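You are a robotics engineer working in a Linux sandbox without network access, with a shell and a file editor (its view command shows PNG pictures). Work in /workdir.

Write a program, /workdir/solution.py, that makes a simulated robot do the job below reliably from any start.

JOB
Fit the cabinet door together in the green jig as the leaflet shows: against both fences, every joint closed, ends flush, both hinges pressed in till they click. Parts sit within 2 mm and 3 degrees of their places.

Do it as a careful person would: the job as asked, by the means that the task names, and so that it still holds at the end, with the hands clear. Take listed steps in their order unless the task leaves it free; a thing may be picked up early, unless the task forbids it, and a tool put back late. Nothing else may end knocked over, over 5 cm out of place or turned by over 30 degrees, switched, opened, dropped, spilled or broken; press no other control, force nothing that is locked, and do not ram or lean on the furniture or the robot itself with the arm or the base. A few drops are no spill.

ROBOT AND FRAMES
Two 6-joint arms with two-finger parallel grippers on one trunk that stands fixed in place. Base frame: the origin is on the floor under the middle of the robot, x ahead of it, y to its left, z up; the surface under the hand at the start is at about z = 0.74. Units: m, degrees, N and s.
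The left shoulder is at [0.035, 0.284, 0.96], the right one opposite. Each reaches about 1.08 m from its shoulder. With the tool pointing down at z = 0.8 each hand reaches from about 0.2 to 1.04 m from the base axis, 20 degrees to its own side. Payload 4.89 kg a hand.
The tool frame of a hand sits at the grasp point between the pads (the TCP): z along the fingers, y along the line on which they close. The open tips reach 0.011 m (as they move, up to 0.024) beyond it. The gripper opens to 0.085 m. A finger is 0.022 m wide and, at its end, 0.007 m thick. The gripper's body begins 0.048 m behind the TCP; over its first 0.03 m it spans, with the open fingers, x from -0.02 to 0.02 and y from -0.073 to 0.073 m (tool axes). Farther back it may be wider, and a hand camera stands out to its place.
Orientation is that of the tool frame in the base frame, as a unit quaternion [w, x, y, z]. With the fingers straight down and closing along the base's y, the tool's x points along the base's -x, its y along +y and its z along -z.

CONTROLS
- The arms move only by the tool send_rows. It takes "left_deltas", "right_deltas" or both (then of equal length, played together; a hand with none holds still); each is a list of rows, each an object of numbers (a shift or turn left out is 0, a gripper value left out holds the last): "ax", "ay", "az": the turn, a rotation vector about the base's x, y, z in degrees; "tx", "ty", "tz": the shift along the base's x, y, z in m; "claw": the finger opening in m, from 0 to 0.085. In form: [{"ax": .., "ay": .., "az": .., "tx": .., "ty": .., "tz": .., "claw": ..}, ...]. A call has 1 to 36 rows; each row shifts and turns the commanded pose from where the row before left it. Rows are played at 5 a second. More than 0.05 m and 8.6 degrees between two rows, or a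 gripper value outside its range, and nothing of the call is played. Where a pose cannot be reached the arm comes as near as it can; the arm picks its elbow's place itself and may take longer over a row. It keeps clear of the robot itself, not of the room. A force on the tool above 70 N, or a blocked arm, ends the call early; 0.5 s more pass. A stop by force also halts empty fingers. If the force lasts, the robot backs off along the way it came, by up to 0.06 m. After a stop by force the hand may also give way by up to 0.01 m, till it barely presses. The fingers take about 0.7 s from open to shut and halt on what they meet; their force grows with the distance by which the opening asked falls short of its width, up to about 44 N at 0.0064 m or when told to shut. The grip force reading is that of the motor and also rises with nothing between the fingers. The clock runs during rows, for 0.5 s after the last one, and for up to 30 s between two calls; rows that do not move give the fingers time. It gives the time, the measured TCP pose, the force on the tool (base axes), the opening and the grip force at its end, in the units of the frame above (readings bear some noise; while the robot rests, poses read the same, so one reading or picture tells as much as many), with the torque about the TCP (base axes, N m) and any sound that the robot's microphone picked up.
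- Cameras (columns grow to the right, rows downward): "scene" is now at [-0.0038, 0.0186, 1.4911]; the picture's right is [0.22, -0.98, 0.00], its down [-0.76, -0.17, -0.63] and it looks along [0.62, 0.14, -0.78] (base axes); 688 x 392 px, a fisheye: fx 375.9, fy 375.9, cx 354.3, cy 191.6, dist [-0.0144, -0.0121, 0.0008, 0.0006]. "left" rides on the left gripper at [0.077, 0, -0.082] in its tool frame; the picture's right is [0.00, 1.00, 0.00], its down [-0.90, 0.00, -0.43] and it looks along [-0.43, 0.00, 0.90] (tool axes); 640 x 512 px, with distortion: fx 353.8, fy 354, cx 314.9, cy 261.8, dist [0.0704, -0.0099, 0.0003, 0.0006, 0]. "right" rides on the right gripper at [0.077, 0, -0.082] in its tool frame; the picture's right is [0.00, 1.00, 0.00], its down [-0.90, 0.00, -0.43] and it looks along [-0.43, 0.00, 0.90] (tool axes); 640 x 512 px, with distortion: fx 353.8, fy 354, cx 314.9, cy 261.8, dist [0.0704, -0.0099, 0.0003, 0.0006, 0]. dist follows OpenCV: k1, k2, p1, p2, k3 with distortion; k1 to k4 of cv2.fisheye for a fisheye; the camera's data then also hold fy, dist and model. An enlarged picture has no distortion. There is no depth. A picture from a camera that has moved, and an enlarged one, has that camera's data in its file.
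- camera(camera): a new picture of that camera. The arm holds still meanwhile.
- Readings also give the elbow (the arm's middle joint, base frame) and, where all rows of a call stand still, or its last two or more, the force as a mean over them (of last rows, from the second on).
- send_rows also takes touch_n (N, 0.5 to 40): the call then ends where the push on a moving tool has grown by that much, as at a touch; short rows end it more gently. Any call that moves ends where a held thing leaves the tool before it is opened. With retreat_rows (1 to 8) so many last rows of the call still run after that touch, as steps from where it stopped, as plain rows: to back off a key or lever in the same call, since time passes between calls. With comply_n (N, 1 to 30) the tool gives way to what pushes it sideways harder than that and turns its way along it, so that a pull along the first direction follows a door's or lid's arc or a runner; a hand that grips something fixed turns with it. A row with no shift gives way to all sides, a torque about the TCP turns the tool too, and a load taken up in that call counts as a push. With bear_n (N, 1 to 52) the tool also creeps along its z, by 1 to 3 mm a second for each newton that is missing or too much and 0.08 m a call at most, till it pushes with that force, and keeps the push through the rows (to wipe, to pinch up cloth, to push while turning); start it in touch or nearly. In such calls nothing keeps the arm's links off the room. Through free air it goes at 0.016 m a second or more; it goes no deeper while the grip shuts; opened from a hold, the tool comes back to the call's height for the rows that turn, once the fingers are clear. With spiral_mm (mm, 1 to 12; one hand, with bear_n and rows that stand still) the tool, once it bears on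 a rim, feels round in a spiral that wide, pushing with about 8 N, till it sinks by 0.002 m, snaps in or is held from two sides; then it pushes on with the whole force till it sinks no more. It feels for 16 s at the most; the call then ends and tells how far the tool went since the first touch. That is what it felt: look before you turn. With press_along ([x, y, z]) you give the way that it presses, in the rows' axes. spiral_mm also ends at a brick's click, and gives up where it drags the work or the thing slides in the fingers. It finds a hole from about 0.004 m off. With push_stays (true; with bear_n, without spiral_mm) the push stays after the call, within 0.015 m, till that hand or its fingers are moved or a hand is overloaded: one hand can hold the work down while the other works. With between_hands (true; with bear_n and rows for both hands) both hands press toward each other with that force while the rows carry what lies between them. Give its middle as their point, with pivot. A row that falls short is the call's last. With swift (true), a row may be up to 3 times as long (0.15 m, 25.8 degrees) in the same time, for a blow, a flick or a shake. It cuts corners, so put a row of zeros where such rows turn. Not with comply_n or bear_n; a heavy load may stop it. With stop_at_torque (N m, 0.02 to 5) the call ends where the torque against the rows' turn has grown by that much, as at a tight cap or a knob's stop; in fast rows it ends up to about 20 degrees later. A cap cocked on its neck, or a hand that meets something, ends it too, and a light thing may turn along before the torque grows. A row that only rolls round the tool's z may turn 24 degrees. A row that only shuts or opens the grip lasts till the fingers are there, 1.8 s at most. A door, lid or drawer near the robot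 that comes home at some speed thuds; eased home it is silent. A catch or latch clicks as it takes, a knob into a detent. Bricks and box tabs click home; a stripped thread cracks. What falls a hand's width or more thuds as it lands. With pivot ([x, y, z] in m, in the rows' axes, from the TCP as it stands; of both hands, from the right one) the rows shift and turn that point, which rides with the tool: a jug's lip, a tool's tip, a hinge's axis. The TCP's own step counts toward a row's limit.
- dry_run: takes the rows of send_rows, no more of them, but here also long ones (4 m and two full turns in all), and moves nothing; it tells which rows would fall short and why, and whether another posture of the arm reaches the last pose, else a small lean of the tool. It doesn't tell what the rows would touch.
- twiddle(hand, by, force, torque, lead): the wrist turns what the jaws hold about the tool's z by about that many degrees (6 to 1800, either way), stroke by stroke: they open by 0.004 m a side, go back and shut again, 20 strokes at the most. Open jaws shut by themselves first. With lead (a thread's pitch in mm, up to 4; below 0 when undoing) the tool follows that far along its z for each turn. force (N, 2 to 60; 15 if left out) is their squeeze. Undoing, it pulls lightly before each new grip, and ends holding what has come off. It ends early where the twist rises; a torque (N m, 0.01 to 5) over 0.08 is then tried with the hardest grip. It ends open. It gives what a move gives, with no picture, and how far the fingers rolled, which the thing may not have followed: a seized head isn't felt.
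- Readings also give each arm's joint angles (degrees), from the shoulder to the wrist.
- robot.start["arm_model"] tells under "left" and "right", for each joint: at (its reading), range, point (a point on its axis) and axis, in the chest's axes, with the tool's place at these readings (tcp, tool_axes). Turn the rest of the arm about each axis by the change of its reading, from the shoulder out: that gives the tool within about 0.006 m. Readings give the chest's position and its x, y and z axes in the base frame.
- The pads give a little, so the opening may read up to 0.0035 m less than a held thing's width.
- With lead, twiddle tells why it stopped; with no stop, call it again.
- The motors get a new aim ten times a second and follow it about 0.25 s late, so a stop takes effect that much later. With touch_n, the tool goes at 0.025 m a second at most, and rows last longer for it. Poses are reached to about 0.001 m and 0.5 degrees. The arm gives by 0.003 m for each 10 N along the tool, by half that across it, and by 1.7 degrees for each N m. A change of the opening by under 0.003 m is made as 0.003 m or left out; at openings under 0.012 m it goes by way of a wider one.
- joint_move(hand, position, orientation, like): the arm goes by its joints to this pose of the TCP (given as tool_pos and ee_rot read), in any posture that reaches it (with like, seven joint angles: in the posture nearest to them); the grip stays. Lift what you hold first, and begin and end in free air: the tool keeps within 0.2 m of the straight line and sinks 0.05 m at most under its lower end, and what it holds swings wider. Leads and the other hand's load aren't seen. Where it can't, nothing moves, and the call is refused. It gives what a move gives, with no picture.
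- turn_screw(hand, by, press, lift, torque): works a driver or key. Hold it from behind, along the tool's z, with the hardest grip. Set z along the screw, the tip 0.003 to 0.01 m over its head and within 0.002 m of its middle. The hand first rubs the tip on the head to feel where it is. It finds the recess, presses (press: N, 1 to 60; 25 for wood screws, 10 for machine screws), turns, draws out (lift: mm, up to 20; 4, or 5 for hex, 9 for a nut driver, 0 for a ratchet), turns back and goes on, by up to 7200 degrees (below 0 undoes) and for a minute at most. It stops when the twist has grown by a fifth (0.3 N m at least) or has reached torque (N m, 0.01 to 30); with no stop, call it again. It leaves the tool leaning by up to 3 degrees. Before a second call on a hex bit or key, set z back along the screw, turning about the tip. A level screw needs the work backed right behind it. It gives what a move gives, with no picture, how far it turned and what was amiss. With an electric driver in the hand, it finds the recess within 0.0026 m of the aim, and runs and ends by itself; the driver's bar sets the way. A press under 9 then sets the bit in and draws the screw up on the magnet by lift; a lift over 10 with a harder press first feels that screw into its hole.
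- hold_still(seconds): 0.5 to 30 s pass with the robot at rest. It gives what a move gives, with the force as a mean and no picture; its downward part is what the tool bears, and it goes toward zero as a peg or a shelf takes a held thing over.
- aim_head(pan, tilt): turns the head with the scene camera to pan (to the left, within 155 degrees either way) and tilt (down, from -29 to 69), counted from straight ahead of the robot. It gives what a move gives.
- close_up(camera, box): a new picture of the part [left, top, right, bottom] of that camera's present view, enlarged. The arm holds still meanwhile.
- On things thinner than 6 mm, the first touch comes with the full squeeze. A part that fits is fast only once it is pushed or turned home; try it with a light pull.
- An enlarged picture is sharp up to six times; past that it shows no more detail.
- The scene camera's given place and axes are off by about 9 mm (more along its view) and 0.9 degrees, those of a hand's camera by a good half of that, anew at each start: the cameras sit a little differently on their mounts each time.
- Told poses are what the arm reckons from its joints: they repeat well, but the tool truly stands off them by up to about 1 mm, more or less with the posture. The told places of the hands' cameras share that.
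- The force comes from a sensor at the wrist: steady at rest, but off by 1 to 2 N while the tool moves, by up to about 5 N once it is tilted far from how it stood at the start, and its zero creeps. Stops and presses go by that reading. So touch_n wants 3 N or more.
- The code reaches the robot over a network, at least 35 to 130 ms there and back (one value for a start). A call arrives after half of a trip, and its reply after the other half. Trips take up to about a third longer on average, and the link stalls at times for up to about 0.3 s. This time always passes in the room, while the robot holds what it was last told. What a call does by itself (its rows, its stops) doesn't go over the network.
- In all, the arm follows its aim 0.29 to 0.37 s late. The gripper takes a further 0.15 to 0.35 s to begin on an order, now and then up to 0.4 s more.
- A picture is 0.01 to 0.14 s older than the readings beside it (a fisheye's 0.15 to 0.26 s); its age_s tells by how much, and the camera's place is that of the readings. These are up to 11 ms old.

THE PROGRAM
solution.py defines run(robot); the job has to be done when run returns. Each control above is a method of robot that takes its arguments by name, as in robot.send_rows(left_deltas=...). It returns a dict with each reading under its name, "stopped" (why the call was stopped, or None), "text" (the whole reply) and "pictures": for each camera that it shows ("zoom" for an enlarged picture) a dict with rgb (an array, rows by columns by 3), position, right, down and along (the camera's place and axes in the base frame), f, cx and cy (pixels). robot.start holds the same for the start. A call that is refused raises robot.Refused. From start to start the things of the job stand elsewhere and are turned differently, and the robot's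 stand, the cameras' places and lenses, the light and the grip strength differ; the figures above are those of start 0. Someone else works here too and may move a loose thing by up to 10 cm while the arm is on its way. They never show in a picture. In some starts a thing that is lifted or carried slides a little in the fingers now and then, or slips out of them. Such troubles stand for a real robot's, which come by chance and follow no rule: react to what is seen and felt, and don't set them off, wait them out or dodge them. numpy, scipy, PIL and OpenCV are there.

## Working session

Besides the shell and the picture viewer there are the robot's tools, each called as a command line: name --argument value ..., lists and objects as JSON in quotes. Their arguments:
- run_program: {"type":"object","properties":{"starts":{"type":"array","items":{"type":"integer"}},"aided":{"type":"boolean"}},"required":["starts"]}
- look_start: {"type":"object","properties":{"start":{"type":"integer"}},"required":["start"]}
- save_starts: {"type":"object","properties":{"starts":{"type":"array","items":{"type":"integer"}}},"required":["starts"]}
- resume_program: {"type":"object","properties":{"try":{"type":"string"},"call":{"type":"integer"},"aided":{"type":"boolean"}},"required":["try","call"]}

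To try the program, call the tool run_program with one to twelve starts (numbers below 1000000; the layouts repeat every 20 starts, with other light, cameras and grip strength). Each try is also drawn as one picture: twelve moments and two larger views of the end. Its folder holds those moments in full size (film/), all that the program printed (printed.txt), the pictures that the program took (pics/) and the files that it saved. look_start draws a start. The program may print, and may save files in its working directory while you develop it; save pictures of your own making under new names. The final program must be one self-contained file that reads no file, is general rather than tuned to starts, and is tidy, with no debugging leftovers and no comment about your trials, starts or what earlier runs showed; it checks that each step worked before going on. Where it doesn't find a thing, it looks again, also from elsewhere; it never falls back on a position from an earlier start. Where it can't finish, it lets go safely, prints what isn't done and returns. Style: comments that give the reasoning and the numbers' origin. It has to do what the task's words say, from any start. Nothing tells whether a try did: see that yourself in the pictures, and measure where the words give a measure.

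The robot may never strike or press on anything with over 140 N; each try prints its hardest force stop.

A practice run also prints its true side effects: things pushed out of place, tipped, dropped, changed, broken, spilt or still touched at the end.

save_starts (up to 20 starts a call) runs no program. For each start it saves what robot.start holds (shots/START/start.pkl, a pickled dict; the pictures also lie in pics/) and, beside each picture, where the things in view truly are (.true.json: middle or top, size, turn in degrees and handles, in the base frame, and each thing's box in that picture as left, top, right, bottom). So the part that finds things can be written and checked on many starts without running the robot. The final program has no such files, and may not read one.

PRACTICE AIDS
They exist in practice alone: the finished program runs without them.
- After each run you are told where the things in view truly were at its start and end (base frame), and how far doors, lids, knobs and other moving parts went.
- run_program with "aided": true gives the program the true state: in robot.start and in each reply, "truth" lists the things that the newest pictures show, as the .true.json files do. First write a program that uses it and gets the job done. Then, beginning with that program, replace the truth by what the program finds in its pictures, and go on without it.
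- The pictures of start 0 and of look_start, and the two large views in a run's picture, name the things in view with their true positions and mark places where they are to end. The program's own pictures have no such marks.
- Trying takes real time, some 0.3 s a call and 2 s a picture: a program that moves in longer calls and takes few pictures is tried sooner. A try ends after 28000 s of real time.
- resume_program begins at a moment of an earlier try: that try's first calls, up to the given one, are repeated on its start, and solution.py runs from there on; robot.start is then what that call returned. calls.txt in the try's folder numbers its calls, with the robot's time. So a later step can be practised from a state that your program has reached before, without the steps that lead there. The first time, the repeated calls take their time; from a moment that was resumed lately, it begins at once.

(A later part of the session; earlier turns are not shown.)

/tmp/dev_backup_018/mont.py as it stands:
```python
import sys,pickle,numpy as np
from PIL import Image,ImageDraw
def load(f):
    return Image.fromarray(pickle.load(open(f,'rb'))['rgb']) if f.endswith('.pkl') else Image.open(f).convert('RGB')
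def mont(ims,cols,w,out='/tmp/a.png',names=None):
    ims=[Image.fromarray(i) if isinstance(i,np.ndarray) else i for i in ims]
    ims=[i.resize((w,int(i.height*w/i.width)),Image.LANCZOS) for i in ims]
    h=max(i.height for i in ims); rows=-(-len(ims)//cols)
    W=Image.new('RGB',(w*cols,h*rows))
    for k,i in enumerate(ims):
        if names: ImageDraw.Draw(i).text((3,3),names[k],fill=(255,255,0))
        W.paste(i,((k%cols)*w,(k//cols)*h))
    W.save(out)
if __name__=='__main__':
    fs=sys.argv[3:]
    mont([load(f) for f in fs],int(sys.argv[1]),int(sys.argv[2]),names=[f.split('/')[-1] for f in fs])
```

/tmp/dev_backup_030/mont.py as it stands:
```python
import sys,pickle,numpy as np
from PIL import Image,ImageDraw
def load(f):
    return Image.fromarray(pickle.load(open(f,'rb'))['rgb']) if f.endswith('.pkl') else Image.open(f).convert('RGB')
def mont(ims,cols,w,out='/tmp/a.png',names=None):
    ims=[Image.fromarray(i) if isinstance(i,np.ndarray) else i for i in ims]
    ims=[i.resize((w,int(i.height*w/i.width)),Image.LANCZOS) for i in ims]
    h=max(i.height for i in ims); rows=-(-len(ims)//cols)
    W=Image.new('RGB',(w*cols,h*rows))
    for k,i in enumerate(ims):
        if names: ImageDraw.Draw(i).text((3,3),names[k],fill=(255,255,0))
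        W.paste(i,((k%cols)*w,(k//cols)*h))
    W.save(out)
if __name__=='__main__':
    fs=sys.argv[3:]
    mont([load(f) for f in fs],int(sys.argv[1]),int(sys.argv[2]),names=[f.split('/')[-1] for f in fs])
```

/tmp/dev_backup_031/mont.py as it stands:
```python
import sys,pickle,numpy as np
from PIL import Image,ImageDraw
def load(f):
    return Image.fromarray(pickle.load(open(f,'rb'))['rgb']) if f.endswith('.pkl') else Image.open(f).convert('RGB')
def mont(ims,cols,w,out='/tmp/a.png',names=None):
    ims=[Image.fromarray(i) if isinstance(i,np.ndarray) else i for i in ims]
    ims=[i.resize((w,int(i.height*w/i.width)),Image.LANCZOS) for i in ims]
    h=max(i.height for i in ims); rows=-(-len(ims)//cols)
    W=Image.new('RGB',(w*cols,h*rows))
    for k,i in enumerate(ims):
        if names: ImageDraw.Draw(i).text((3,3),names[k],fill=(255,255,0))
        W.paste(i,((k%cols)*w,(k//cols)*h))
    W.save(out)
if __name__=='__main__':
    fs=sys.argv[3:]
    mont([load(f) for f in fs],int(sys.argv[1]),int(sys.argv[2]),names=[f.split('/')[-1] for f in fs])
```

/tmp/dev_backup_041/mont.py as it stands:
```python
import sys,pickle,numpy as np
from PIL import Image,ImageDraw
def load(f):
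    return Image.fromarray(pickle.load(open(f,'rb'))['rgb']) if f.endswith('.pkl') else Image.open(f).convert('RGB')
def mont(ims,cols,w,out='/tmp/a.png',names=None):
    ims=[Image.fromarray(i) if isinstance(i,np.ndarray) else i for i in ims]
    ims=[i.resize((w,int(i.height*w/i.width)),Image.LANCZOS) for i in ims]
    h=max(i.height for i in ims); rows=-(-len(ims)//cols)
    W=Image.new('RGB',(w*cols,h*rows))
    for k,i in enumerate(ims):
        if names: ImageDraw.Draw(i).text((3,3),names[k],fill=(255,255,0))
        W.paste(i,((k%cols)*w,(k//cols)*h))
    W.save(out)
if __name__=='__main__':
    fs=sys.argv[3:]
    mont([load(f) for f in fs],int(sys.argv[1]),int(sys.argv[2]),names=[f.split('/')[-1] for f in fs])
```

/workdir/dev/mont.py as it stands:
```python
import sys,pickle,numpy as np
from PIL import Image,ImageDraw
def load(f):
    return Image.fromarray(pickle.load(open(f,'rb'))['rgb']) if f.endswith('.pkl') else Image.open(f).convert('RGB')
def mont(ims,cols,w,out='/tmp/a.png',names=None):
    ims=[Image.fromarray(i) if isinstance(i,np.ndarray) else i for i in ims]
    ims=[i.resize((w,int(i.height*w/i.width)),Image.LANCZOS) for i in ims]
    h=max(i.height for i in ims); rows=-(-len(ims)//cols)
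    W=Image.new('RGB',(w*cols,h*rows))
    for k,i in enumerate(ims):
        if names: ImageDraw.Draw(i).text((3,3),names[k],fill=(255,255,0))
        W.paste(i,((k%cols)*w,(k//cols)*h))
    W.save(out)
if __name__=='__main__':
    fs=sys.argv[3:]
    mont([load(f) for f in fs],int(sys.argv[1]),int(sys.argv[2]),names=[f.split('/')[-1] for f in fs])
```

```bash
cd /workdir; sed -n 1803,2140p solution.py
```

```text
# ---------------------------------------------------------------------------------------------
# Hinges
# ---------------------------------------------------------------------------------------------

class Hinge(Part):
    """One hinge. Most lie tipped over, and no single grasp both lifts such a hinge and presses
    it in. So it is first stood on its cup on the table, and then taken anew from above."""

    # Tilt and roll of the faces of its convex hull on which it can lie, and of its lying with
    # the arm's tip propped on the holder.
    RESTS = ((109.5, 0), (92, 0), (0, 0), (90, 180), (90, 145), (90, -145), (108, 90), (108, -90))
    SPREAD = 0.036  # the fingers' opening around the 17.5 mm of its arm
    OVER_DOWELS = 0.042
    HANG = 0.075  # how far it reaches below the TCP; a leaning hand's camera hangs as low
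    HOVER = shift(0, 0.022, 0.045)  # from the bore; here the camera sees it in front of the flange

    def __init__(self, bench, name, y):
        super().__init__(bench, name, HINGE, shift(93 * MM, y, THICKNESS) @ turn("z", -90))
        self.arm = bench.left

    def advance(self):
        """Looks at the hinge and takes the next step with it. True once it has clicked home."""
        pose = self.locate()
        bench, arm = self.bench, self.arm
        bore = arm.jig @ self.place
        # Upright and this low, it can only be in the bore, even if the door has shifted.
        if norm((pose - bore)[:2, 3]) < 0.025 and pose[2, 3] < bore[2, 3] + 8 * MM and tilt_of(pose) < 8:
            # Should the microphone miss the click, the flange's lying on the wood tells as much.
            return self.press(shift(*(pose - bore)[:2, 3]) @ bore) < 0.5 * MM or arm.heard_click()
        self.expected = pose
        plan = self.plan(pose)
        if plan is None:
            self.arm = bench.other(arm)
            raise Trouble(f"the {self.name} lies where the {arm.name} hand cannot take it")
        grasp, goal = plan
        self.take(pose, self.levelled(pose) @ grasp)
        if apart(goal, bore) < MM:
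            self.press(self.insert(grasp))
            return arm.heard_click()
        self.set_down(grasp, goal)
        return False

    # Finding it

    def rests(self, point):
        """The ways in which it may lie near that point, each about the hinge's middle."""
        jig, table = self.arm.jig, self.bench.table(self.arm)
        on_jig = all(np.abs(apply(inv(jig), point)[:2]) < [0.17, 0.21])
        poses = [shift(0, -HINGE.middle[1], table + 22 * MM)]
        for (tilt, roll), level in itertools.product(self.RESTS, [table] + [jig[2, 3], jig[2, 3] + 0.017] * on_jig):
            pose = turn("x", tilt) @ turn("z", roll) @ shift(*-HINGE.middle)
            poses.append(shift(z=level - apply(pose, HINGE.skeleton)[:, 2].min()) @ pose)
        return poses

    def inspect(self, point, guess=None):
        """The pose of a hinge near that point, from two pictures at right angles; or None."""
        try:
            views = self.bench.stereo(self.arm, point, 0.27, 0.19)
        except OutOfSight:
            return None
        # Its edges are thin and faint, so the search is fine and passes on many candidates.
        if guess is None:
            poses = search(views, HINGE, self.rests(point), point, 0.05, range(0, 360, 4), 1.3 * MM, 80,
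                           lambda pose: self.bench.in_the_open(apply(pose, HINGE.middle)))
        else:
            poses = search(views, HINGE, [shift(*-point[:2]) @ guess], point, 0.012, range(-9, 10, 3), MM, 8)
        if not poses:
            return None
        mark = functools.partial(mean_support, views, HINGE)

        def eased(pose):
            return fit(views, HINGE, pose, ANY_WAY * 0.3, reaches=(3 * MM, 2 * MM, 2 * MM, MM))

        def climbed(pose):
            # Propped on something, it lies at none of its rests, but near one.
            tries = [eased(nudged(pose @ shift(*HINGE.middle), step) @ shift(*-HINGE.middle))
                     for step in np.r_[np.eye(6), -np.eye(6)] * [0.005, 0.005, 0.008, 14, 14, 14]]
            better = max(tries, key=mark)
            return climbed(better) if mark(better) > mark(pose) + 0.015 else pose

        poses = sorted((fit(views, HINGE, pose, reaches=(3 * MM, 2 * MM)) for pose in poses), key=mark)
        poses = sorted(map(eased, poses[-8:]), key=mark)
        best = poses[-1] if mark(poses[-1]) > 0.62 else max(map(climbed, poses[-4:]), key=mark)
        # Wood grain bears out any outline somewhat, by up to 0.45. A hinge scores about 0.7,
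        # which is 0.4 to 0.5 more than the same outline a little beside it.
        beside = np.mean([mark(shift(*step) @ best) for step in circle(0, 0, 0.012, 8)])
        return best if mark(best) > max(0.5, beside + 0.31) else None

    def locate(self):
        """The pose of a loose hinge: the one last handled, or else one of those that glint."""
        bench, arm = self.bench, self.arm
        spots = [(0.03, 0.46), (0.0, 0.3)]
        if self.fell_at is not None:
            spots.insert(0, apply(inv(arm.jig), self.fell_at)[:2])
        elif self.expected is not None:
            pose = self.inspect(apply(self.expected, HINGE.middle), self.expected)
            if pose is not None:
                return pose
            spots.insert(0, (inv(arm.jig) @ self.expected)[:2, 3])
        self.expected = self.fell_at = None
        for arm, point, view in bench.overviews(spots, 0.38):
            self.arm = arm
            mark, holder = detect([view], HOLDER, [shift(z=bench.table(arm))], point, 0.2, range(0, 180, 3))[0]
            if mark > 0.72 and bench.in_the_open(holder[:3, 3]):
                bench.loose[HOLDER] = [(HOLDER, holder)]
            fitted = [pose[:3, 3] for shape, pose in bench.built(arm) if shape is HINGE]
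            shines = [spot for spot in glints(view, point, 0.22)
                      if bench.in_the_open(spot) and all(norm(spot - at) > 0.06 for at in fitted)]
            found = []
            for spot in shines[:4]:
                pose = self.inspect(spot) if len(found + fitted) < 2 else None
                if pose is not None and all(norm(pose[:3, 3] - at) > 0.02 for at in fitted + [p[:3, 3] for p in found]):
                    found.append(pose)
            if found:
                # One that stands is taken first, as it is the more in the way.
                found.sort(key=lambda pose: tilt_of(pose) > 45)
                bench.loose[HINGE] = [(HINGE, pose) for pose in found]
                return found[0]
        raise Missing(self.name)

    # Moving it

    @staticmethod
    def grasp(yaw, lean, height, beyond):
        """A grasp of its arm, in the hinge's frame: the fingers cross the arm's axis at that
        height, and their tips reach so far beyond it (both in mm)."""
        return shift(0, ARM_AXIS, height * MM) @ pointing_down(yaw, lean) @ shift(z=beyond * MM - tip_reach(0.017))

    @staticmethod
    def levelled(pose):
        """The pose into which closing fingers roll a hinge that lies on an edge of its arm."""
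        if tilt_of(pose) < 45:
            return pose
        roll = (np.degrees(np.arctan2(pose[2, 1], pose[2, 0])) + 45) % 90 - 45
        return pose @ shift(y=ARM_AXIS) @ turn("z", roll) @ shift(y=-ARM_AXIS)

    def spots(self):
        """Level ground: the table where the stiles have lain, and, in both arms' reach, the panels."""
        return ([self.arm.jig @ shift(x, 0.27, -BOARD_HEIGHT) for x in (-0.04, 0.04, -0.11)]
                + [pose @ shift(z=6 * MM) for shape, pose in self.bench.built(self.arm) if shape is PANEL])

    def carry(self, tool):
        arm = self.arm
        radius = 0.17 if max(lean_of(arm.pose), lean_of(tool)) > 35 else 0.06
        arm.travel(tool, self.bench.clear_level(arm, [arm.pose, tool], radius) + self.HANG)

    def workable(self, arm, tool, obstacles):
        return all(arm.gets_at(tool, opening, obstacles, 1.5 * MM, lift=0.06) for opening in (0.017, self.SPREAD))

    def plan(self, seen):
        """A grasp and a destination: the bore if possible, else a spot to stand it on, else one
        to lay it on with its arm towards the robot, from where it can be stood up; else None."""
        bench, arm, pose = self.bench, self.arm, self.levelled(seen)
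        obstacles = bench.obstacles(arm, pose)
        left, bore = bench.left, bench.left.jig @ self.place
        finals = [grasp for grasp in (self.grasp(90, lean, 50, 14) for lean in range(0, 41, 5))
                  if self.workable(left, bore @ grasp, bench.built(left)) and left.reaches(bore @ self.HOVER @ grasp)]
        if not finals:
            raise Trouble(f"the bore for the {self.name} is out of reach")
        if arm is left and tilt_of(pose) < 20 and self.workable(left, pose @ finals[0], obstacles):
            return finals[0], bore
        by_arm = []
        for yaw, lean in itertools.product((90, -90, 0, 180), range(-130, 131, 5)):
            # A lying hinge's arm is highest near the cup; shallower grasps keep off the holder.
            options = [self.grasp(yaw, lean, height, beyond) for beyond in (7, 3, 0, -3)
                       for height in (34, 22, 50) if height > 30 or abs(lean) > 70]
            if lean_of(pose @ options[0]) < 66:
                usable = (grasp for grasp in options if self.workable(arm, pose @ grasp, obstacles))
                by_arm += itertools.islice(usable, 1)
        # Where its arm lies tight against something, the cup can still be pinched by its faces.
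        by_cup = [inv(pose) @ seen @ turn("z", around) @ turn("x", 90) @ at_tips([0, -5 * MM, 5 * MM], 0.013, yaw)
                  for around in range(-90, 91, 15) for yaw in (0, 180)]
        by_cup = [grasp for grasp in by_cup if self.workable(arm, pose @ grasp, obstacles)]
        spots = self.spots()
        standing = [spot @ shift(z=CUP_DEPTH) @ turn("z", yaw) for spot in spots for yaw in range(0, 360, 15)]
        standing = [goal for goal in standing if self.workable(left, goal @ finals[0], obstacles)]
        rest = turn("z", 180 - yaw_of(pose @ turn("y", -90))) @ shift(*-apply(pose, HINGE.middle)) @ pose
        rest = shift(z=-apply(rest, HINGE.skeleton)[:, 2].min()) @ rest
        lying = [spot @ turn("z", yaw) @ rest for spot in spots for yaw in (0, 45, -45)]
        for grasps, goals in ((by_arm, standing), (by_arm, lying), (by_cup, lying)):
            goals = [goal for goal in goals if all(shape.distance(other, apply(goal, HINGE.points)).min() > 8 * MM
                                                   for shape, other in obstacles if shape not in (TABLE, BOARD, PANEL))]

            def cost(plan):
                tools = pose @ plan[0], plan[1] @ plan[0]
                return max(map(lean_of, tools)) + 0.02 * arm.rolling(*tools) + 100 * apart(plan[1], spots[0])

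            for grasp, goal in sorted(((grasp, goal) for grasp in grasps for goal in goals
                                       if lean_of(goal @ grasp) < 71), key=cost):
                if self.workable(arm, goal @ grasp, obstacles):
                    return grasp, goal
        return None

    def take(self, pose, tool):
        """Makes sure that the hinge is still there, grips it and lifts it off its ground."""
        bench, arm = self.bench, self.arm
        arm.travel(shift(z=0.045) @ tool, bench.safe_height(arm), claw=self.SPREAD)
        view = arm.view()
        mark = mean_support([view], HINGE, fit([view], HINGE, pose, reaches=(2 * MM, MM)))
        if mark < 0.35:
            raise Trouble(f"the {self.name} is no longer where it was")
        if arm.move(tool, pace=GENTLE, touch_n=7):
            raise Trouble(f"something is in the way of the fingers at the {self.name}")
        arm.settle(tool)
        arm.grip(0.0)
        if not 0.009 < arm.opening < 0.024:
            raise Trouble(f"the fingers missed the {self.name}")
        bench.pick_up(arm, pose, self.HANG)
        arm.heard = ""
        arm.move(shift(z=0.016) @ arm.pose, pace=GENTLE)

    def set_down(self, grasp, goal):
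        arm = self.arm
        self.carry(shift(z=0.018) @ goal @ grasp)
        arm.feel([0, 0, -0.028], 3)
        self.expected, self.arm = goal, self.bench.left
        self.bench.let_go(arm, self.SPREAD)

    def insert(self, grasp):
        """Measures flange and bore in one picture, so that the camera's errors cancel, and
        lowers the cup into the bore. Gives the bore's pose."""
        bench, arm = self.bench, self.arm
        bore = arm.jig @ self.place
        self.carry(bore @ self.HOVER @ grasp)
        held = arm.pose @ inv(grasp)
        view = arm.view(apply(held, [0, -0.015, 0]), 0.12)
        flanges = [fit([view], FLANGE, held @ shift(0, y * MM, z * MM), np.array([0.01, 0.002, 0.01, 1, 1, 1]),
                       reaches=np.array([3, 2, 2, 1, 1, 0.5, 0.5]) * MM) for y in range(-9, 10, 3) for z in (0, -6)]
        marks = [mean_support([view], FLANGE, flange, 0.4 * MM) for flange in flanges]
        flange = flanges[int(np.argmax(marks))]
        # One picture does not tell its tilt, which the fingers keep anyway.
        held = nudged(held, change(held, flange) * [1, 1, 1, 0, 0, 1])
        stile = next(pose for shape, pose in bench.built(arm) if shape is BORED_STILE)
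        rough = fit([view], BORED_STILE, stile, others=[(HINGE, held)]) @ inv(stile) @ bore
        bore = fit([view], SEAT, rough, others=[(HINGE, held)], reaches=np.array([2, 2, 1, 0.5, 0.5]) * MM)
        above = shift(z=CUP_DEPTH + 4 * MM) @ bore @ inv(held) @ arm.pose
        # A touch 5 mm off the middle gives the hand's height with the cup on the rim.
        arm.move(shift(*-5 * MM * arm.jig[:3, 0]) @ above, pace=STEADY)
        arm.feel([0, 0, -0.01], 4)
        rim = arm.pose[2, 3]
        arm.move(shift(z=4 * MM) @ arm.pose, above, pace=GENTLE)
        arm.settle(above)
        arm.feel([0, 0, -0.02], 4)
        if rim - arm.pose[2, 3] < MM:
            arm.send([{}] * 3, bear_n=8, spiral_mm=2, press_along=DOWN.tolist())
        if rim - arm.pose[2, 3] < MM:
            arm.move(shift(z=0.02) @ arm.pose, pace=GENTLE)
            raise Trouble(f"the {self.name} did not enter its bore")
        # Held fast, the cup may jam in its bevel; let go, it centres itself and drops in.
        arm.grip(self.OVER_DOWELS)
        arm.loaded, self.expected = False, bore
        return bore

    def press(self, bore):
        """Presses on the flange with a fingertip over each dowel, harder step by step, till the
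        hinge clicks, and tells how high the flange then is. The hand leans, so that the palm
        passes the hinge's arm."""
        bench, arm = self.bench, self.arm
        seated = bore @ at_tips([0, 6 * MM, 1.8 * MM], self.OVER_DOWELS, 90, 20)
        above = shift(z=0.014) @ seated
        if apart(arm.pose, above) < 0.04:
            arm.move(above, pace=STEADY)
        else:
            arm.travel(above, bench.safe_height(arm), claw=self.OVER_DOWELS)
        arm.feel([0, 0, -0.018], 4)
        depth = 0.0
        # A step adds some 7 N; the task gives 45 N as the most that a push fit takes.
        while not arm.heard_click() and arm.force[2] < 54 and depth < 0.05:
            arm.send([{"tz": -2.5 * MM}] * 2)
            depth += 5 * MM
        gap = (arm.pose - seated)[2, 3]
        self.expected = bore
        arm.send([{"tz": depth / 4}] * 4)
        arm.move(shift(z=0.03) @ arm.pose, pace=STEADY)
        return gap


# ---------------------------------------------------------------------------------------------
# The job
# ---------------------------------------------------------------------------------------------

def leaflet(bench):
    """The parts in the leaflet's order. Their places follow from the fences and their sizes."""
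    return [FrameMember(bench, "bored stile", BORED_STILE, shift(0.087) @ turn("z", -90), (-12.5, -12), True),
            FrameMember(bench, "first end rail", END_RAIL, shift(0, 0.14), (-30, -12.5), True),
            Panel(bench, "first panel", 0.07),
            FrameMember(bench, "middle rail", MIDDLE_RAIL, shift(), (-86, -12.5), False),
            Panel(bench, "second panel", -0.07),
            FrameMember(bench, "second end rail", END_RAIL, shift(0, -0.14) @ turn("z", 180), (-86, -13), False),
            FrameMember(bench, "plain stile", PLAIN_STILE, shift(-0.087) @ turn("z", 90), (-24, -12), True),
            Hinge(bench, "first hinge", -0.1),
            Hinge(bench, "second hinge", 0.1)]


def complete(bench, part):
    """Works on a part till it is seen in its place. Three rounds do when nothing goes wrong."""
    if part in bench.fitted:
        bench.fitted.remove(part)
    searches, troubled = 0, False
    for _ in range(20):
        try:
            if troubled:
                bench.recover()
            troubled = False
            if part.advance():
                bench.fitted.append(part)
                return
        except Trouble as trouble:
            print(f"{part.name}: {trouble}")
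            troubled = True
            if isinstance(trouble, Dropped):
                part.fell_at = trouble.point
            searches += isinstance(trouble, Missing)
            if searches == 2:
                raise
    raise Trouble(f"the {part.name} could not be fitted")


def with_checks(parts):
    """The parts in order, with two rounds in which earlier ones are checked and set right: before
    the plain stile hides the panels' last edges, and after the hinges have been pressed in."""
    frame, panels = ([part for part in parts if isinstance(part, kind)] for kind in (FrameMember, Panel))
    return parts[:6] + parts[:5] + parts[6:] + frame + panels


def run(robot):
    bench = Bench(robot)
    parts = leaflet(bench)
    try:
        bench.find_jig()
        for part in with_checks(parts):
            complete(bench, part)
        print("The door is together.")
    except (Trouble, robot.Refused) as trouble:
        left_over = ", ".join(part.name for part in parts if part not in bench.fitted)
        print(f"Stopping because {trouble}. Not fitted: {left_over}.")
    finally:
        bench.withdraw()
```

```bash
cd /workdir; md5sum solution.py; cp solution.py /tmp/solution_final_a.py; grep -c -E "LOG|SAVE|TRUE\(|pickle|imwrite" solution.py
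```

```text
f4086ab6584da654e001f656ae624e86  solution.py
0
```

run_program --starts '[40,42,43,49,53,56,59,144,247,358]'

```text
start 40: the program ran to its end; ended at 17 s after 16 calls; force stops 0; side effects: none; picture: runs/043_start40/film.png
truly, at the start (base frame, m): bored stile middle [0.751, 0.284, 0.749], turned 4.0 degrees; plain stile middle [0.742, 0.381, 0.749], turned 0.0 degrees; end rail middle [0.7, -0.216, 0.749], turned -108.0 degrees; middle rail middle [0.964, -0.128, 0.749], turned 166.0 degrees; end rail middle [0.671, -0.361, 0.749], turned 69.0 degrees; door panel middle [0.825, -0.28, 0.801], turned 0.0 degrees; door panel middle [0.895, -0.28, 0.801], turned 0.0 degrees; press-in hinge middle [0.733, 0.586, 0.749], turned 179.0 degrees; press-in hinge middle [0.813, 0.574, 0.749], turned -118.0 degrees; panel holder middle [0.86, -0.28, 0.757], turned -90.0 degrees; hinge holder middle [0.79, 0.49, 0.751], turned 2.0 degrees
truly, at the end (base frame, m): bored stile middle [0.751, 0.284, 0.749], turned 4.0 degrees; plain stile middle [0.742, 0.381, 0.749], turned 0.0 degrees; end rail middle [0.7, -0.216, 0.749], turned -108.0 degrees; middle rail middle [0.964, -0.128, 0.749], turned 166.0 degrees; end rail middle [0.671, -0.361, 0.749], turned 69.0 degrees; door panel middle [0.825, -0.28, 0.801], turned 0.0 degrees; door panel middle [0.895, -0.28, 0.801], turned 0.0 degrees; press-in hinge middle [0.733, 0.586, 0.749], turned 179.0 degrees; press-in hinge middle [0.813, 0.574, 0.749], turned -118.0 degrees; hinge holder middle [0.79, 0.49, 0.751], turned 2.0 degrees
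Stopping because the green jig is nowhere to be seen. Not fitted: bored stile, first end rail, first panel, middle rail, second panel, second end rail, plain stile, first hinge, second hinge.

start 42: the program ran to its end; ended at 791 s after 444 calls; force stops 0; side effects: none; picture: runs/043_start42/film.png
truly, at the start (base frame, m): bored stile middle [0.743, 0.386, 0.749], turned 1.0 degrees; plain stile middle [0.773, 0.497, 0.749], turned -2.0 degrees; end rail middle [0.671, -0.201, 0.749], turned -87.0 degrees; middle rail middle [0.668, -0.105, 0.749], turned 99.0 degrees; end rail middle [0.707, -0.382, 0.749], turned -98.0 degrees; door panel middle [0.818, -0.207, 0.801], turned 0.0 degrees; door panel middle [0.877, -0.169, 0.801], turned 0.0 degrees; press-in hinge middle [0.724, 0.66, 0.749], turned -89.0 degrees; press-in hinge middle [0.891, 0.642, 0.759], turned -73.0 degrees; hinge holder middle [0.799, 0.603, 0.751], turned 8.0 degrees; panel holder middle [0.847, -0.188, 0.757], turned -56.0 degrees
truly, at the end (base frame, m): 
bored stile: the bored stile is no longer where it was
The door is together.

start 43: the program ran to its end; ended at 875 s after 485 calls; force stops 0; side effects: none; picture: runs/043_start43/film.png
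truly, at the start (base frame, m): bored stile middle [0.819, 0.256, 0.749], turned -177.0 degrees; plain stile middle [0.64, 0.349, 0.749], turned -1.0 degrees; end rail middle [0.505, -0.515, 0.749], turned 76.0 degrees; middle rail middle [0.509, -0.24, 0.749], turned -98.0 degrees; end rail middle [0.59, -0.363, 0.749], turned 160.0 degrees; door panel middle [0.738, -0.306, 0.801], turned -90.0 degrees; door panel middle [0.801, -0.336, 0.801], turned -90.0 degrees; press-in hinge middle [0.575, 0.514, 0.749], turned -25.0 degrees; press-in hinge middle [0.687, 0.533, 0.749], turned -155.0 degrees; panel holder middle [0.769, -0.321, 0.757], turned -115.0 degrees; hinge holder middle [0.62, 0.43, 0.751], turned 0.0 degrees
truly, at the end (base frame, m): bored stile middle [0.712, 0.0, 0.761], turned -90.0 degrees; plain stile middle [0.538, 0.0, 0.761], turned -90.0 degrees; end rail middle [0.625, -0.14, 0.761], turned 90.0 degrees; middle rail middle [0.625, -0.001, 0.761], turned -90.0 degrees; end rail middle [0.625, 0.14, 0.761], turned -90.0 degrees; door panel middle [0.624, 0.07, 0.761], turned -90.0 degrees; door panel middle [0.624, -0.071, 0.761], turned -90.0 degrees; press-in hinge middle [0.719, -0.1, 0.802], turned -90.0 degrees; press-in hinge middle [0.719, 0.1, 0.802], turned -90.0 degrees; hinge holder middle [0.62, 0.43, 0.751], turned 0.0 degrees; panel holder middle [0.769, -0.321, 0.757], turned -115.0 degrees
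first end rail: the first end rail is no longer where it was
The door is together.

start 49: the program ran to its end; ended at 842 s after 471 calls; force stops 0; side effects: none; picture: runs/043_start49/film.png
truly, at the start (base frame, m): bored stile middle [0.837, 0.333, 0.749], turned 1.0 degrees; plain stile middle [0.872, 0.442, 0.749], turned 1.0 degrees; end rail middle [0.799, -0.219, 0.749], turned -21.0 degrees; middle rail middle [0.641, -0.121, 0.749], turned 4.0 degrees; end rail middle [0.71, -0.383, 0.749], turned -17.0 degrees; door panel middle [0.94, -0.244, 0.801], turned 0.0 degrees; door panel middle [1.009, -0.238, 0.801], turned 0.0 degrees; press-in hinge middle [0.705, 0.511, 0.749], turned 23.0 degrees; press-in hinge middle [0.842, 0.612, 0.749], turned 62.0 degrees; hinge holder middle [0.82, 0.53, 0.751], turned 0.0 degrees
truly, at the end (base frame, m): bored stile middle [0.912, 0.1, 0.761], turned -90.0 degrees; plain stile middle [0.872, 0.442, 0.749], turned 1.0 degrees; end rail middle [0.821, 0.24, 0.761], turned -90.0 degrees; middle rail middle [0.818, 0.091, 0.761], turned 94.0 degrees; end rail middle [0.71, -0.383, 0.749], turned -17.0 degrees; door panel middle [0.768, 0.168, 0.761], turned -91.0 degrees; door panel middle [0.976, -0.243, 0.777], turned -174.0 degrees; press-in hinge middle [0.705, 0.511, 0.749], turned 23.0 degrees; press-in hinge middle [0.842, 0.612, 0.749], turned 62.0 degrees; hinge holder middle [0.82, 0.53, 0.751], turned 0.0 degrees
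bored stile: a part slipped out of the fingers
second panel: the panel jammed in its rack
second panel: the second panel stands where the left hand cannot take it
second panel: the second panel is no longer where it was
second panel: the second panel is no longer where it was
second panel: the second panel stands where the left hand cannot take it
second panel: the second panel stands where the left hand cannot take it
second panel: the second panel stands where the left hand cannot take it
second panel: the second panel is no longer where it was
second panel: the second panel stands where the left hand cannot take it
second panel: the second panel is no longer where it was
second panel: the panel lies out of reach
second panel: the panel lies out of reach
second panel: the panel lies out of reach
second panel: the panel lies out of reach
second panel: the panel lies out of reach
Stopping because the second panel could not be fitted. Not fitted: second panel, second end rail, plain stile, first hinge, second hinge.

start 53: the program ran to its end; ended at 1128 s after 563 calls; force stops 0; side effects: none; picture: runs/043_start53/film.png
truly, at the start (base frame, m): bored stile middle [0.778, 0.208, 0.749], turned -6.0 degrees; plain stile middle [0.798, 0.304, 0.749], turned 2.0 degrees; end rail middle [0.683, -0.402, 0.749], turned -102.0 degrees; middle rail middle [0.689, -0.292, 0.749], turned -101.0 degrees; end rail middle [0.777, -0.529, 0.749], turned 67.0 degrees; door panel middle [0.847, -0.369, 0.801], turned -90.0 degrees; door panel middle [0.911, -0.397, 0.801], turned -90.0 degrees; press-in hinge middle [0.72, 0.467, 0.749], turned 125.0 degrees; press-in hinge middle [0.867, 0.518, 0.749], turned 40.0 degrees; panel holder middle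 [0.879, -0.383, 0.757], turned -114.0 degrees; hinge holder middle [0.791, 0.423, 0.751], turned 24.0 degrees
truly, at the end (base frame, m): bored stile middle [0.862, -0.05, 0.761], turned -90.0 degrees; plain stile middle [0.688, -0.05, 0.761], turned -90.0 degrees; end rail middle [0.775, 0.09, 0.761], turned -90.0 degrees; middle rail middle [0.775, -0.05, 0.761], turned -90.0 degrees; end rail middle [0.775, -0.191, 0.761], turned 90.0 degrees; door panel middle [0.775, 0.02, 0.761], turned -90.0 degrees; door panel middle [0.776, -0.12, 0.761], turned -90.0 degrees; press-in hinge middle [0.869, -0.15, 0.802], turned -90.0 degrees; press-in hinge middle [0.869, 0.05, 0.802], turned -90.0 degrees; hinge holder middle [0.791, 0.423, 0.751], turned 24.0 degrees
first hinge: the first hinge is no longer where it was
first hinge: a part slipped out of the fingers
first hinge: a part slipped out of the fingers
The door is together.

start 56: the program ran to its end; ended at 854 s after 465 calls; force stops 0; side effects: none; picture: runs/043_start56/film.png
truly, at the start (base frame, m): bored stile middle [0.753, 0.311, 0.749], turned -9.0 degrees; plain stile middle [0.7, 0.415, 0.749], turned 1.0 degrees; end rail middle [0.603, -0.213, 0.749], turned -112.0 degrees; middle rail middle [0.868, -0.406, 0.749], turned 109.0 degrees; end rail middle [0.619, -0.412, 0.749], turned -117.0 degrees; door panel middle [0.768, -0.227, 0.801], turned 0.0 degrees; door panel middle [0.833, -0.254, 0.801], turned 0.0 degrees; press-in hinge middle [0.823, 0.589, 0.749], turned -110.0 degrees; press-in hinge middle [0.952, 0.497, 0.749], turned 10.0 degrees; panel holder middle [0.801, -0.241, 0.757], turned -112.0 degrees
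truly, at the end (base frame, m): bored stile middle [0.812, 0.05, 0.761], turned -90.0 degrees; plain stile middle [0.638, 0.05, 0.761], turned -90.0 degrees; end rail middle [0.725, 0.19, 0.761], turned -90.0 degrees; middle rail middle [0.725, 0.05, 0.761], turned 90.0 degrees; end rail middle [0.725, -0.089, 0.761], turned 90.0 degrees; door panel middle [0.724, 0.119, 0.761], turned -90.0 degrees; door panel middle [0.724, -0.021, 0.761], turned -90.0 degrees; press-in hinge middle [0.819, -0.05, 0.802], turned -90.0 degrees; press-in hinge middle [0.819, 0.15, 0.802], turned -90.0 degrees; panel holder middle [0.801, -0.241, 0.757], turned -112.0 degrees; hinge holder middle [0.817, 0.508, 0.751], turned 3.0 degrees
plain stile: the plain stile is no longer where it was
The door is together.

start 59: the program ran to its end; ended at 830 s after 467 calls; force stops 0; side effects: none; picture: runs/043_start59/film.png
truly, at the start (base frame, m): bored stile middle [0.767, 0.388, 0.749], turned 1.0 degrees; plain stile middle [0.776, 0.493, 0.749], turned 6.0 degrees; end rail middle [0.74, -0.194, 0.749], turned -110.0 degrees; middle rail middle [0.694, -0.101, 0.749], turned -92.0 degrees; end rail middle [0.776, -0.356, 0.749], turned -133.0 degrees; door panel middle [0.878, -0.134, 0.801], turned 0.0 degrees; door panel middle [0.945, -0.154, 0.801], turned 0.0 degrees; press-in hinge middle [0.677, 0.616, 0.759], turned 32.0 degrees; press-in hinge middle [0.805, 0.665, 0.749], turned -69.0 degrees; hinge holder middle [0.77, 0.58, 0.751], turned 0.0 degrees; panel holder middle [0.911, -0.144, 0.757], turned -106.0 degrees
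truly, at the end (base frame, m): bored stile middle [0.862, 0.15, 0.761], turned -90.0 degrees; plain stile middle [0.688, 0.15, 0.761], turned -90.0 degrees; end rail middle [0.775, 0.29, 0.761], turned -90.0 degrees; middle rail middle [0.775, 0.15, 0.761], turned -90.0 degrees; end rail middle [0.775, 0.01, 0.761], turned 90.0 degrees; door panel middle [0.776, 0.22, 0.761], turned -90.0 degrees; door panel middle [0.774, 0.079, 0.761], turned -90.0 degrees; press-in hinge middle [0.869, 0.25, 0.802], turned -90.0 degrees; press-in hinge middle [0.869, 0.05, 0.802], turned -90.0 degrees; hinge holder middle [0.77, 0.58, 0.751], turned 0.0 degrees
bored stile: the bored stile is no longer where it was
second end rail: a part slipped out of the fingers
The door is together.

start 144: the program ran to its end; ended at 825 s after 477 calls; force stops 0; side effects: none; picture: runs/043_start144/film.png
truly, at the start (base frame, m): bored stile middle [0.645, 0.389, 0.749], turned -4.0 degrees; plain stile middle [0.67, 0.5, 0.749], turned 1.0 degrees; end rail middle [0.556, -0.141, 0.749], turned -128.0 degrees; middle rail middle [0.514, -0.346, 0.749], turned -1.0 degrees; end rail middle [0.632, -0.353, 0.749], turned -133.0 degrees; door panel middle [0.674, -0.139, 0.801], turned 0.0 degrees; door panel middle [0.744, -0.146, 0.801], turned 0.0 degrees; press-in hinge middle [0.501, 0.637, 0.759], turned -33.0 degrees; press-in hinge middle [0.677, 0.643, 0.749], turned -5.0 degrees; panel holder middle [0.709, -0.142, 0.757], turned -95.0 degrees; hinge holder middle [0.559, 0.62, 0.751], turned 11.0 degrees; leaflet middle [0.961, 0.221, 0.873], turned -101.0 degrees
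truly, at the end (base frame, m): bored stile middle [0.712, 0.15, 0.761], turned -90.0 degrees; plain stile middle [0.538, 0.15, 0.761], turned -90.0 degrees; end rail middle [0.625, 0.009, 0.761], turned 90.0 degrees; middle rail middle [0.625, 0.15, 0.761], turned 90.0 degrees; end rail middle [0.625, 0.29, 0.761], turned -90.0 degrees; door panel middle [0.625, 0.22, 0.761], turned -90.0 degrees; door panel middle [0.624, 0.079, 0.761], turned -90.0 degrees; press-in hinge middle [0.719, 0.25, 0.802], turned -90.0 degrees; press-in hinge middle [0.719, 0.05, 0.802], turned -90.0 degrees; hinge holder middle [0.559, 0.62, 0.751], turned 11.0 degrees; panel holder middle [0.71, -0.143, 0.757], turned -95.0 degrees
The door is together.

start 247: the program ran to its end; ended at 926 s after 529 calls; force stops 0; side effects: none; picture: runs/043_start247/film.png
truly, at the start (base frame, m): bored stile middle [0.714, 0.293, 0.749], turned -1.0 degrees; plain stile middle [0.824, 0.396, 0.749], turned 7.0 degrees; end rail middle [0.622, -0.307, 0.749], turned -89.0 degrees; middle rail middle [0.613, -0.224, 0.749], turned -75.0 degrees; end rail middle [0.705, -0.465, 0.749], turned -92.0 degrees; door panel middle [0.796, -0.279, 0.801], turned 0.0 degrees; door panel middle [0.861, -0.255, 0.801], turned 0.0 degrees; press-in hinge middle [0.78, 0.638, 0.749], turned -150.0 degrees; press-in hinge middle [0.883, 0.569, 0.749], turned 45.0 degrees; panel holder middle [0.829, -0.267, 0.757], turned -69.0 degrees; hinge holder middle [0.769, 0.525, 0.751], turned -10.0 degrees
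truly, at the end (base frame, m): bored stile middle [0.812, 0.05, 0.761], turned -90.0 degrees; plain stile middle [0.638, 0.05, 0.761], turned -90.0 degrees; end rail middle [0.725, 0.19, 0.761], turned -90.0 degrees; middle rail middle [0.725, 0.051, 0.761], turned -90.0 degrees; end rail middle [0.725, -0.09, 0.761], turned 90.0 degrees; door panel middle [0.726, 0.12, 0.761], turned -90.0 degrees; door panel middle [0.725, -0.021, 0.761], turned -90.0 degrees; press-in hinge middle [0.819, 0.15, 0.802], turned -90.0 degrees; press-in hinge middle [0.819, -0.05, 0.802], turned -90.0 degrees; hinge holder middle [0.769, 0.525, 0.751], turned -10.0 degrees; panel holder middle [0.829, -0.267, 0.757], turned -69.0 degrees
The door is together.

start 358: the program ran to its end; ended at 824 s after 457 calls; force stops 0; side effects: none; picture: runs/043_start358/film.png
truly, at the start (base frame, m): bored stile middle [0.656, 0.199, 0.749], turned -180.0 degrees; plain stile middle [0.723, 0.284, 0.749], turned 2.0 degrees; end rail middle [0.623, -0.432, 0.749], turned 73.0 degrees; middle rail middle [0.671, -0.323, 0.749], turned -88.0 degrees; end rail middle [0.564, -0.562, 0.749], turned -2.0 degrees; door panel middle [0.822, -0.343, 0.801], turned 0.0 degrees; door panel middle [0.892, -0.35, 0.801], turned 0.0 degrees; press-in hinge middle [0.62, 0.463, 0.749], turned 3.0 degrees; press-in hinge middle [0.857, 0.423, 0.749], turned -146.0 degrees; hinge holder middle [0.731, 0.389, 0.751], turned 2.0 degrees; panel holder middle [0.857, -0.347, 0.757], turned -96.0 degrees; leaflet middle [1.021, -0.044, 0.873], turned -93.0 degrees
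truly, at the end (base frame, m): bored stile middle [0.762, -0.051, 0.761], turned -90.0 degrees; plain stile middle [0.588, -0.05, 0.761], turned -90.0 degrees; end rail middle [0.675, 0.09, 0.761], turned -90.0 degrees; middle rail middle [0.675, -0.049, 0.761], turned -90.0 degrees; end rail middle [0.675, -0.189, 0.761], turned 90.0 degrees; door panel middle [0.674, 0.02, 0.761], turned -90.0 degrees; door panel middle [0.674, -0.12, 0.761], turned -90.0 degrees; press-in hinge middle [0.769, -0.151, 0.802], turned -90.0 degrees; press-in hinge middle [0.769, 0.049, 0.802], turned -90.0 degrees; hinge holder middle [0.731, 0.389, 0.751], turned 2.0 degrees; panel holder middle [0.857, -0.347, 0.757], turned -96.0 degrees
The door is together.
```

```bash
cd /workdir; ls runs/043_start40/pics; cat runs/043_start40/calls.txt | cut -c1-150; cd dev; python3 mont.py 2 688 ../runs/043_start40/pics/*scene.png
```

```text
000_left.json
000_left.png
000_right.json
000_right.png
000_scene.json
000_scene.png
002_scene.json
002_scene.png
007_scene.json
007_scene.png
011_scene.json
011_scene.png
015_scene.json
015_scene.png
1 1.2 s aim_head
2 1.3 s camera
3 3.5 s send_rows
4 5.8 s send_rows
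5 7.1 s aim_head
6 7.2 s camera
7 8.4 s send_rows
8 9.5 s send_rows
9 11.1 s aim_head
10 11.2 s camera
11 12.3 s send_rows
12 13.5 s send_rows
13 14.8 s aim_head
14 14.9 s camera
15 16.1 s send_rows
16 17.2 s send_rows
```

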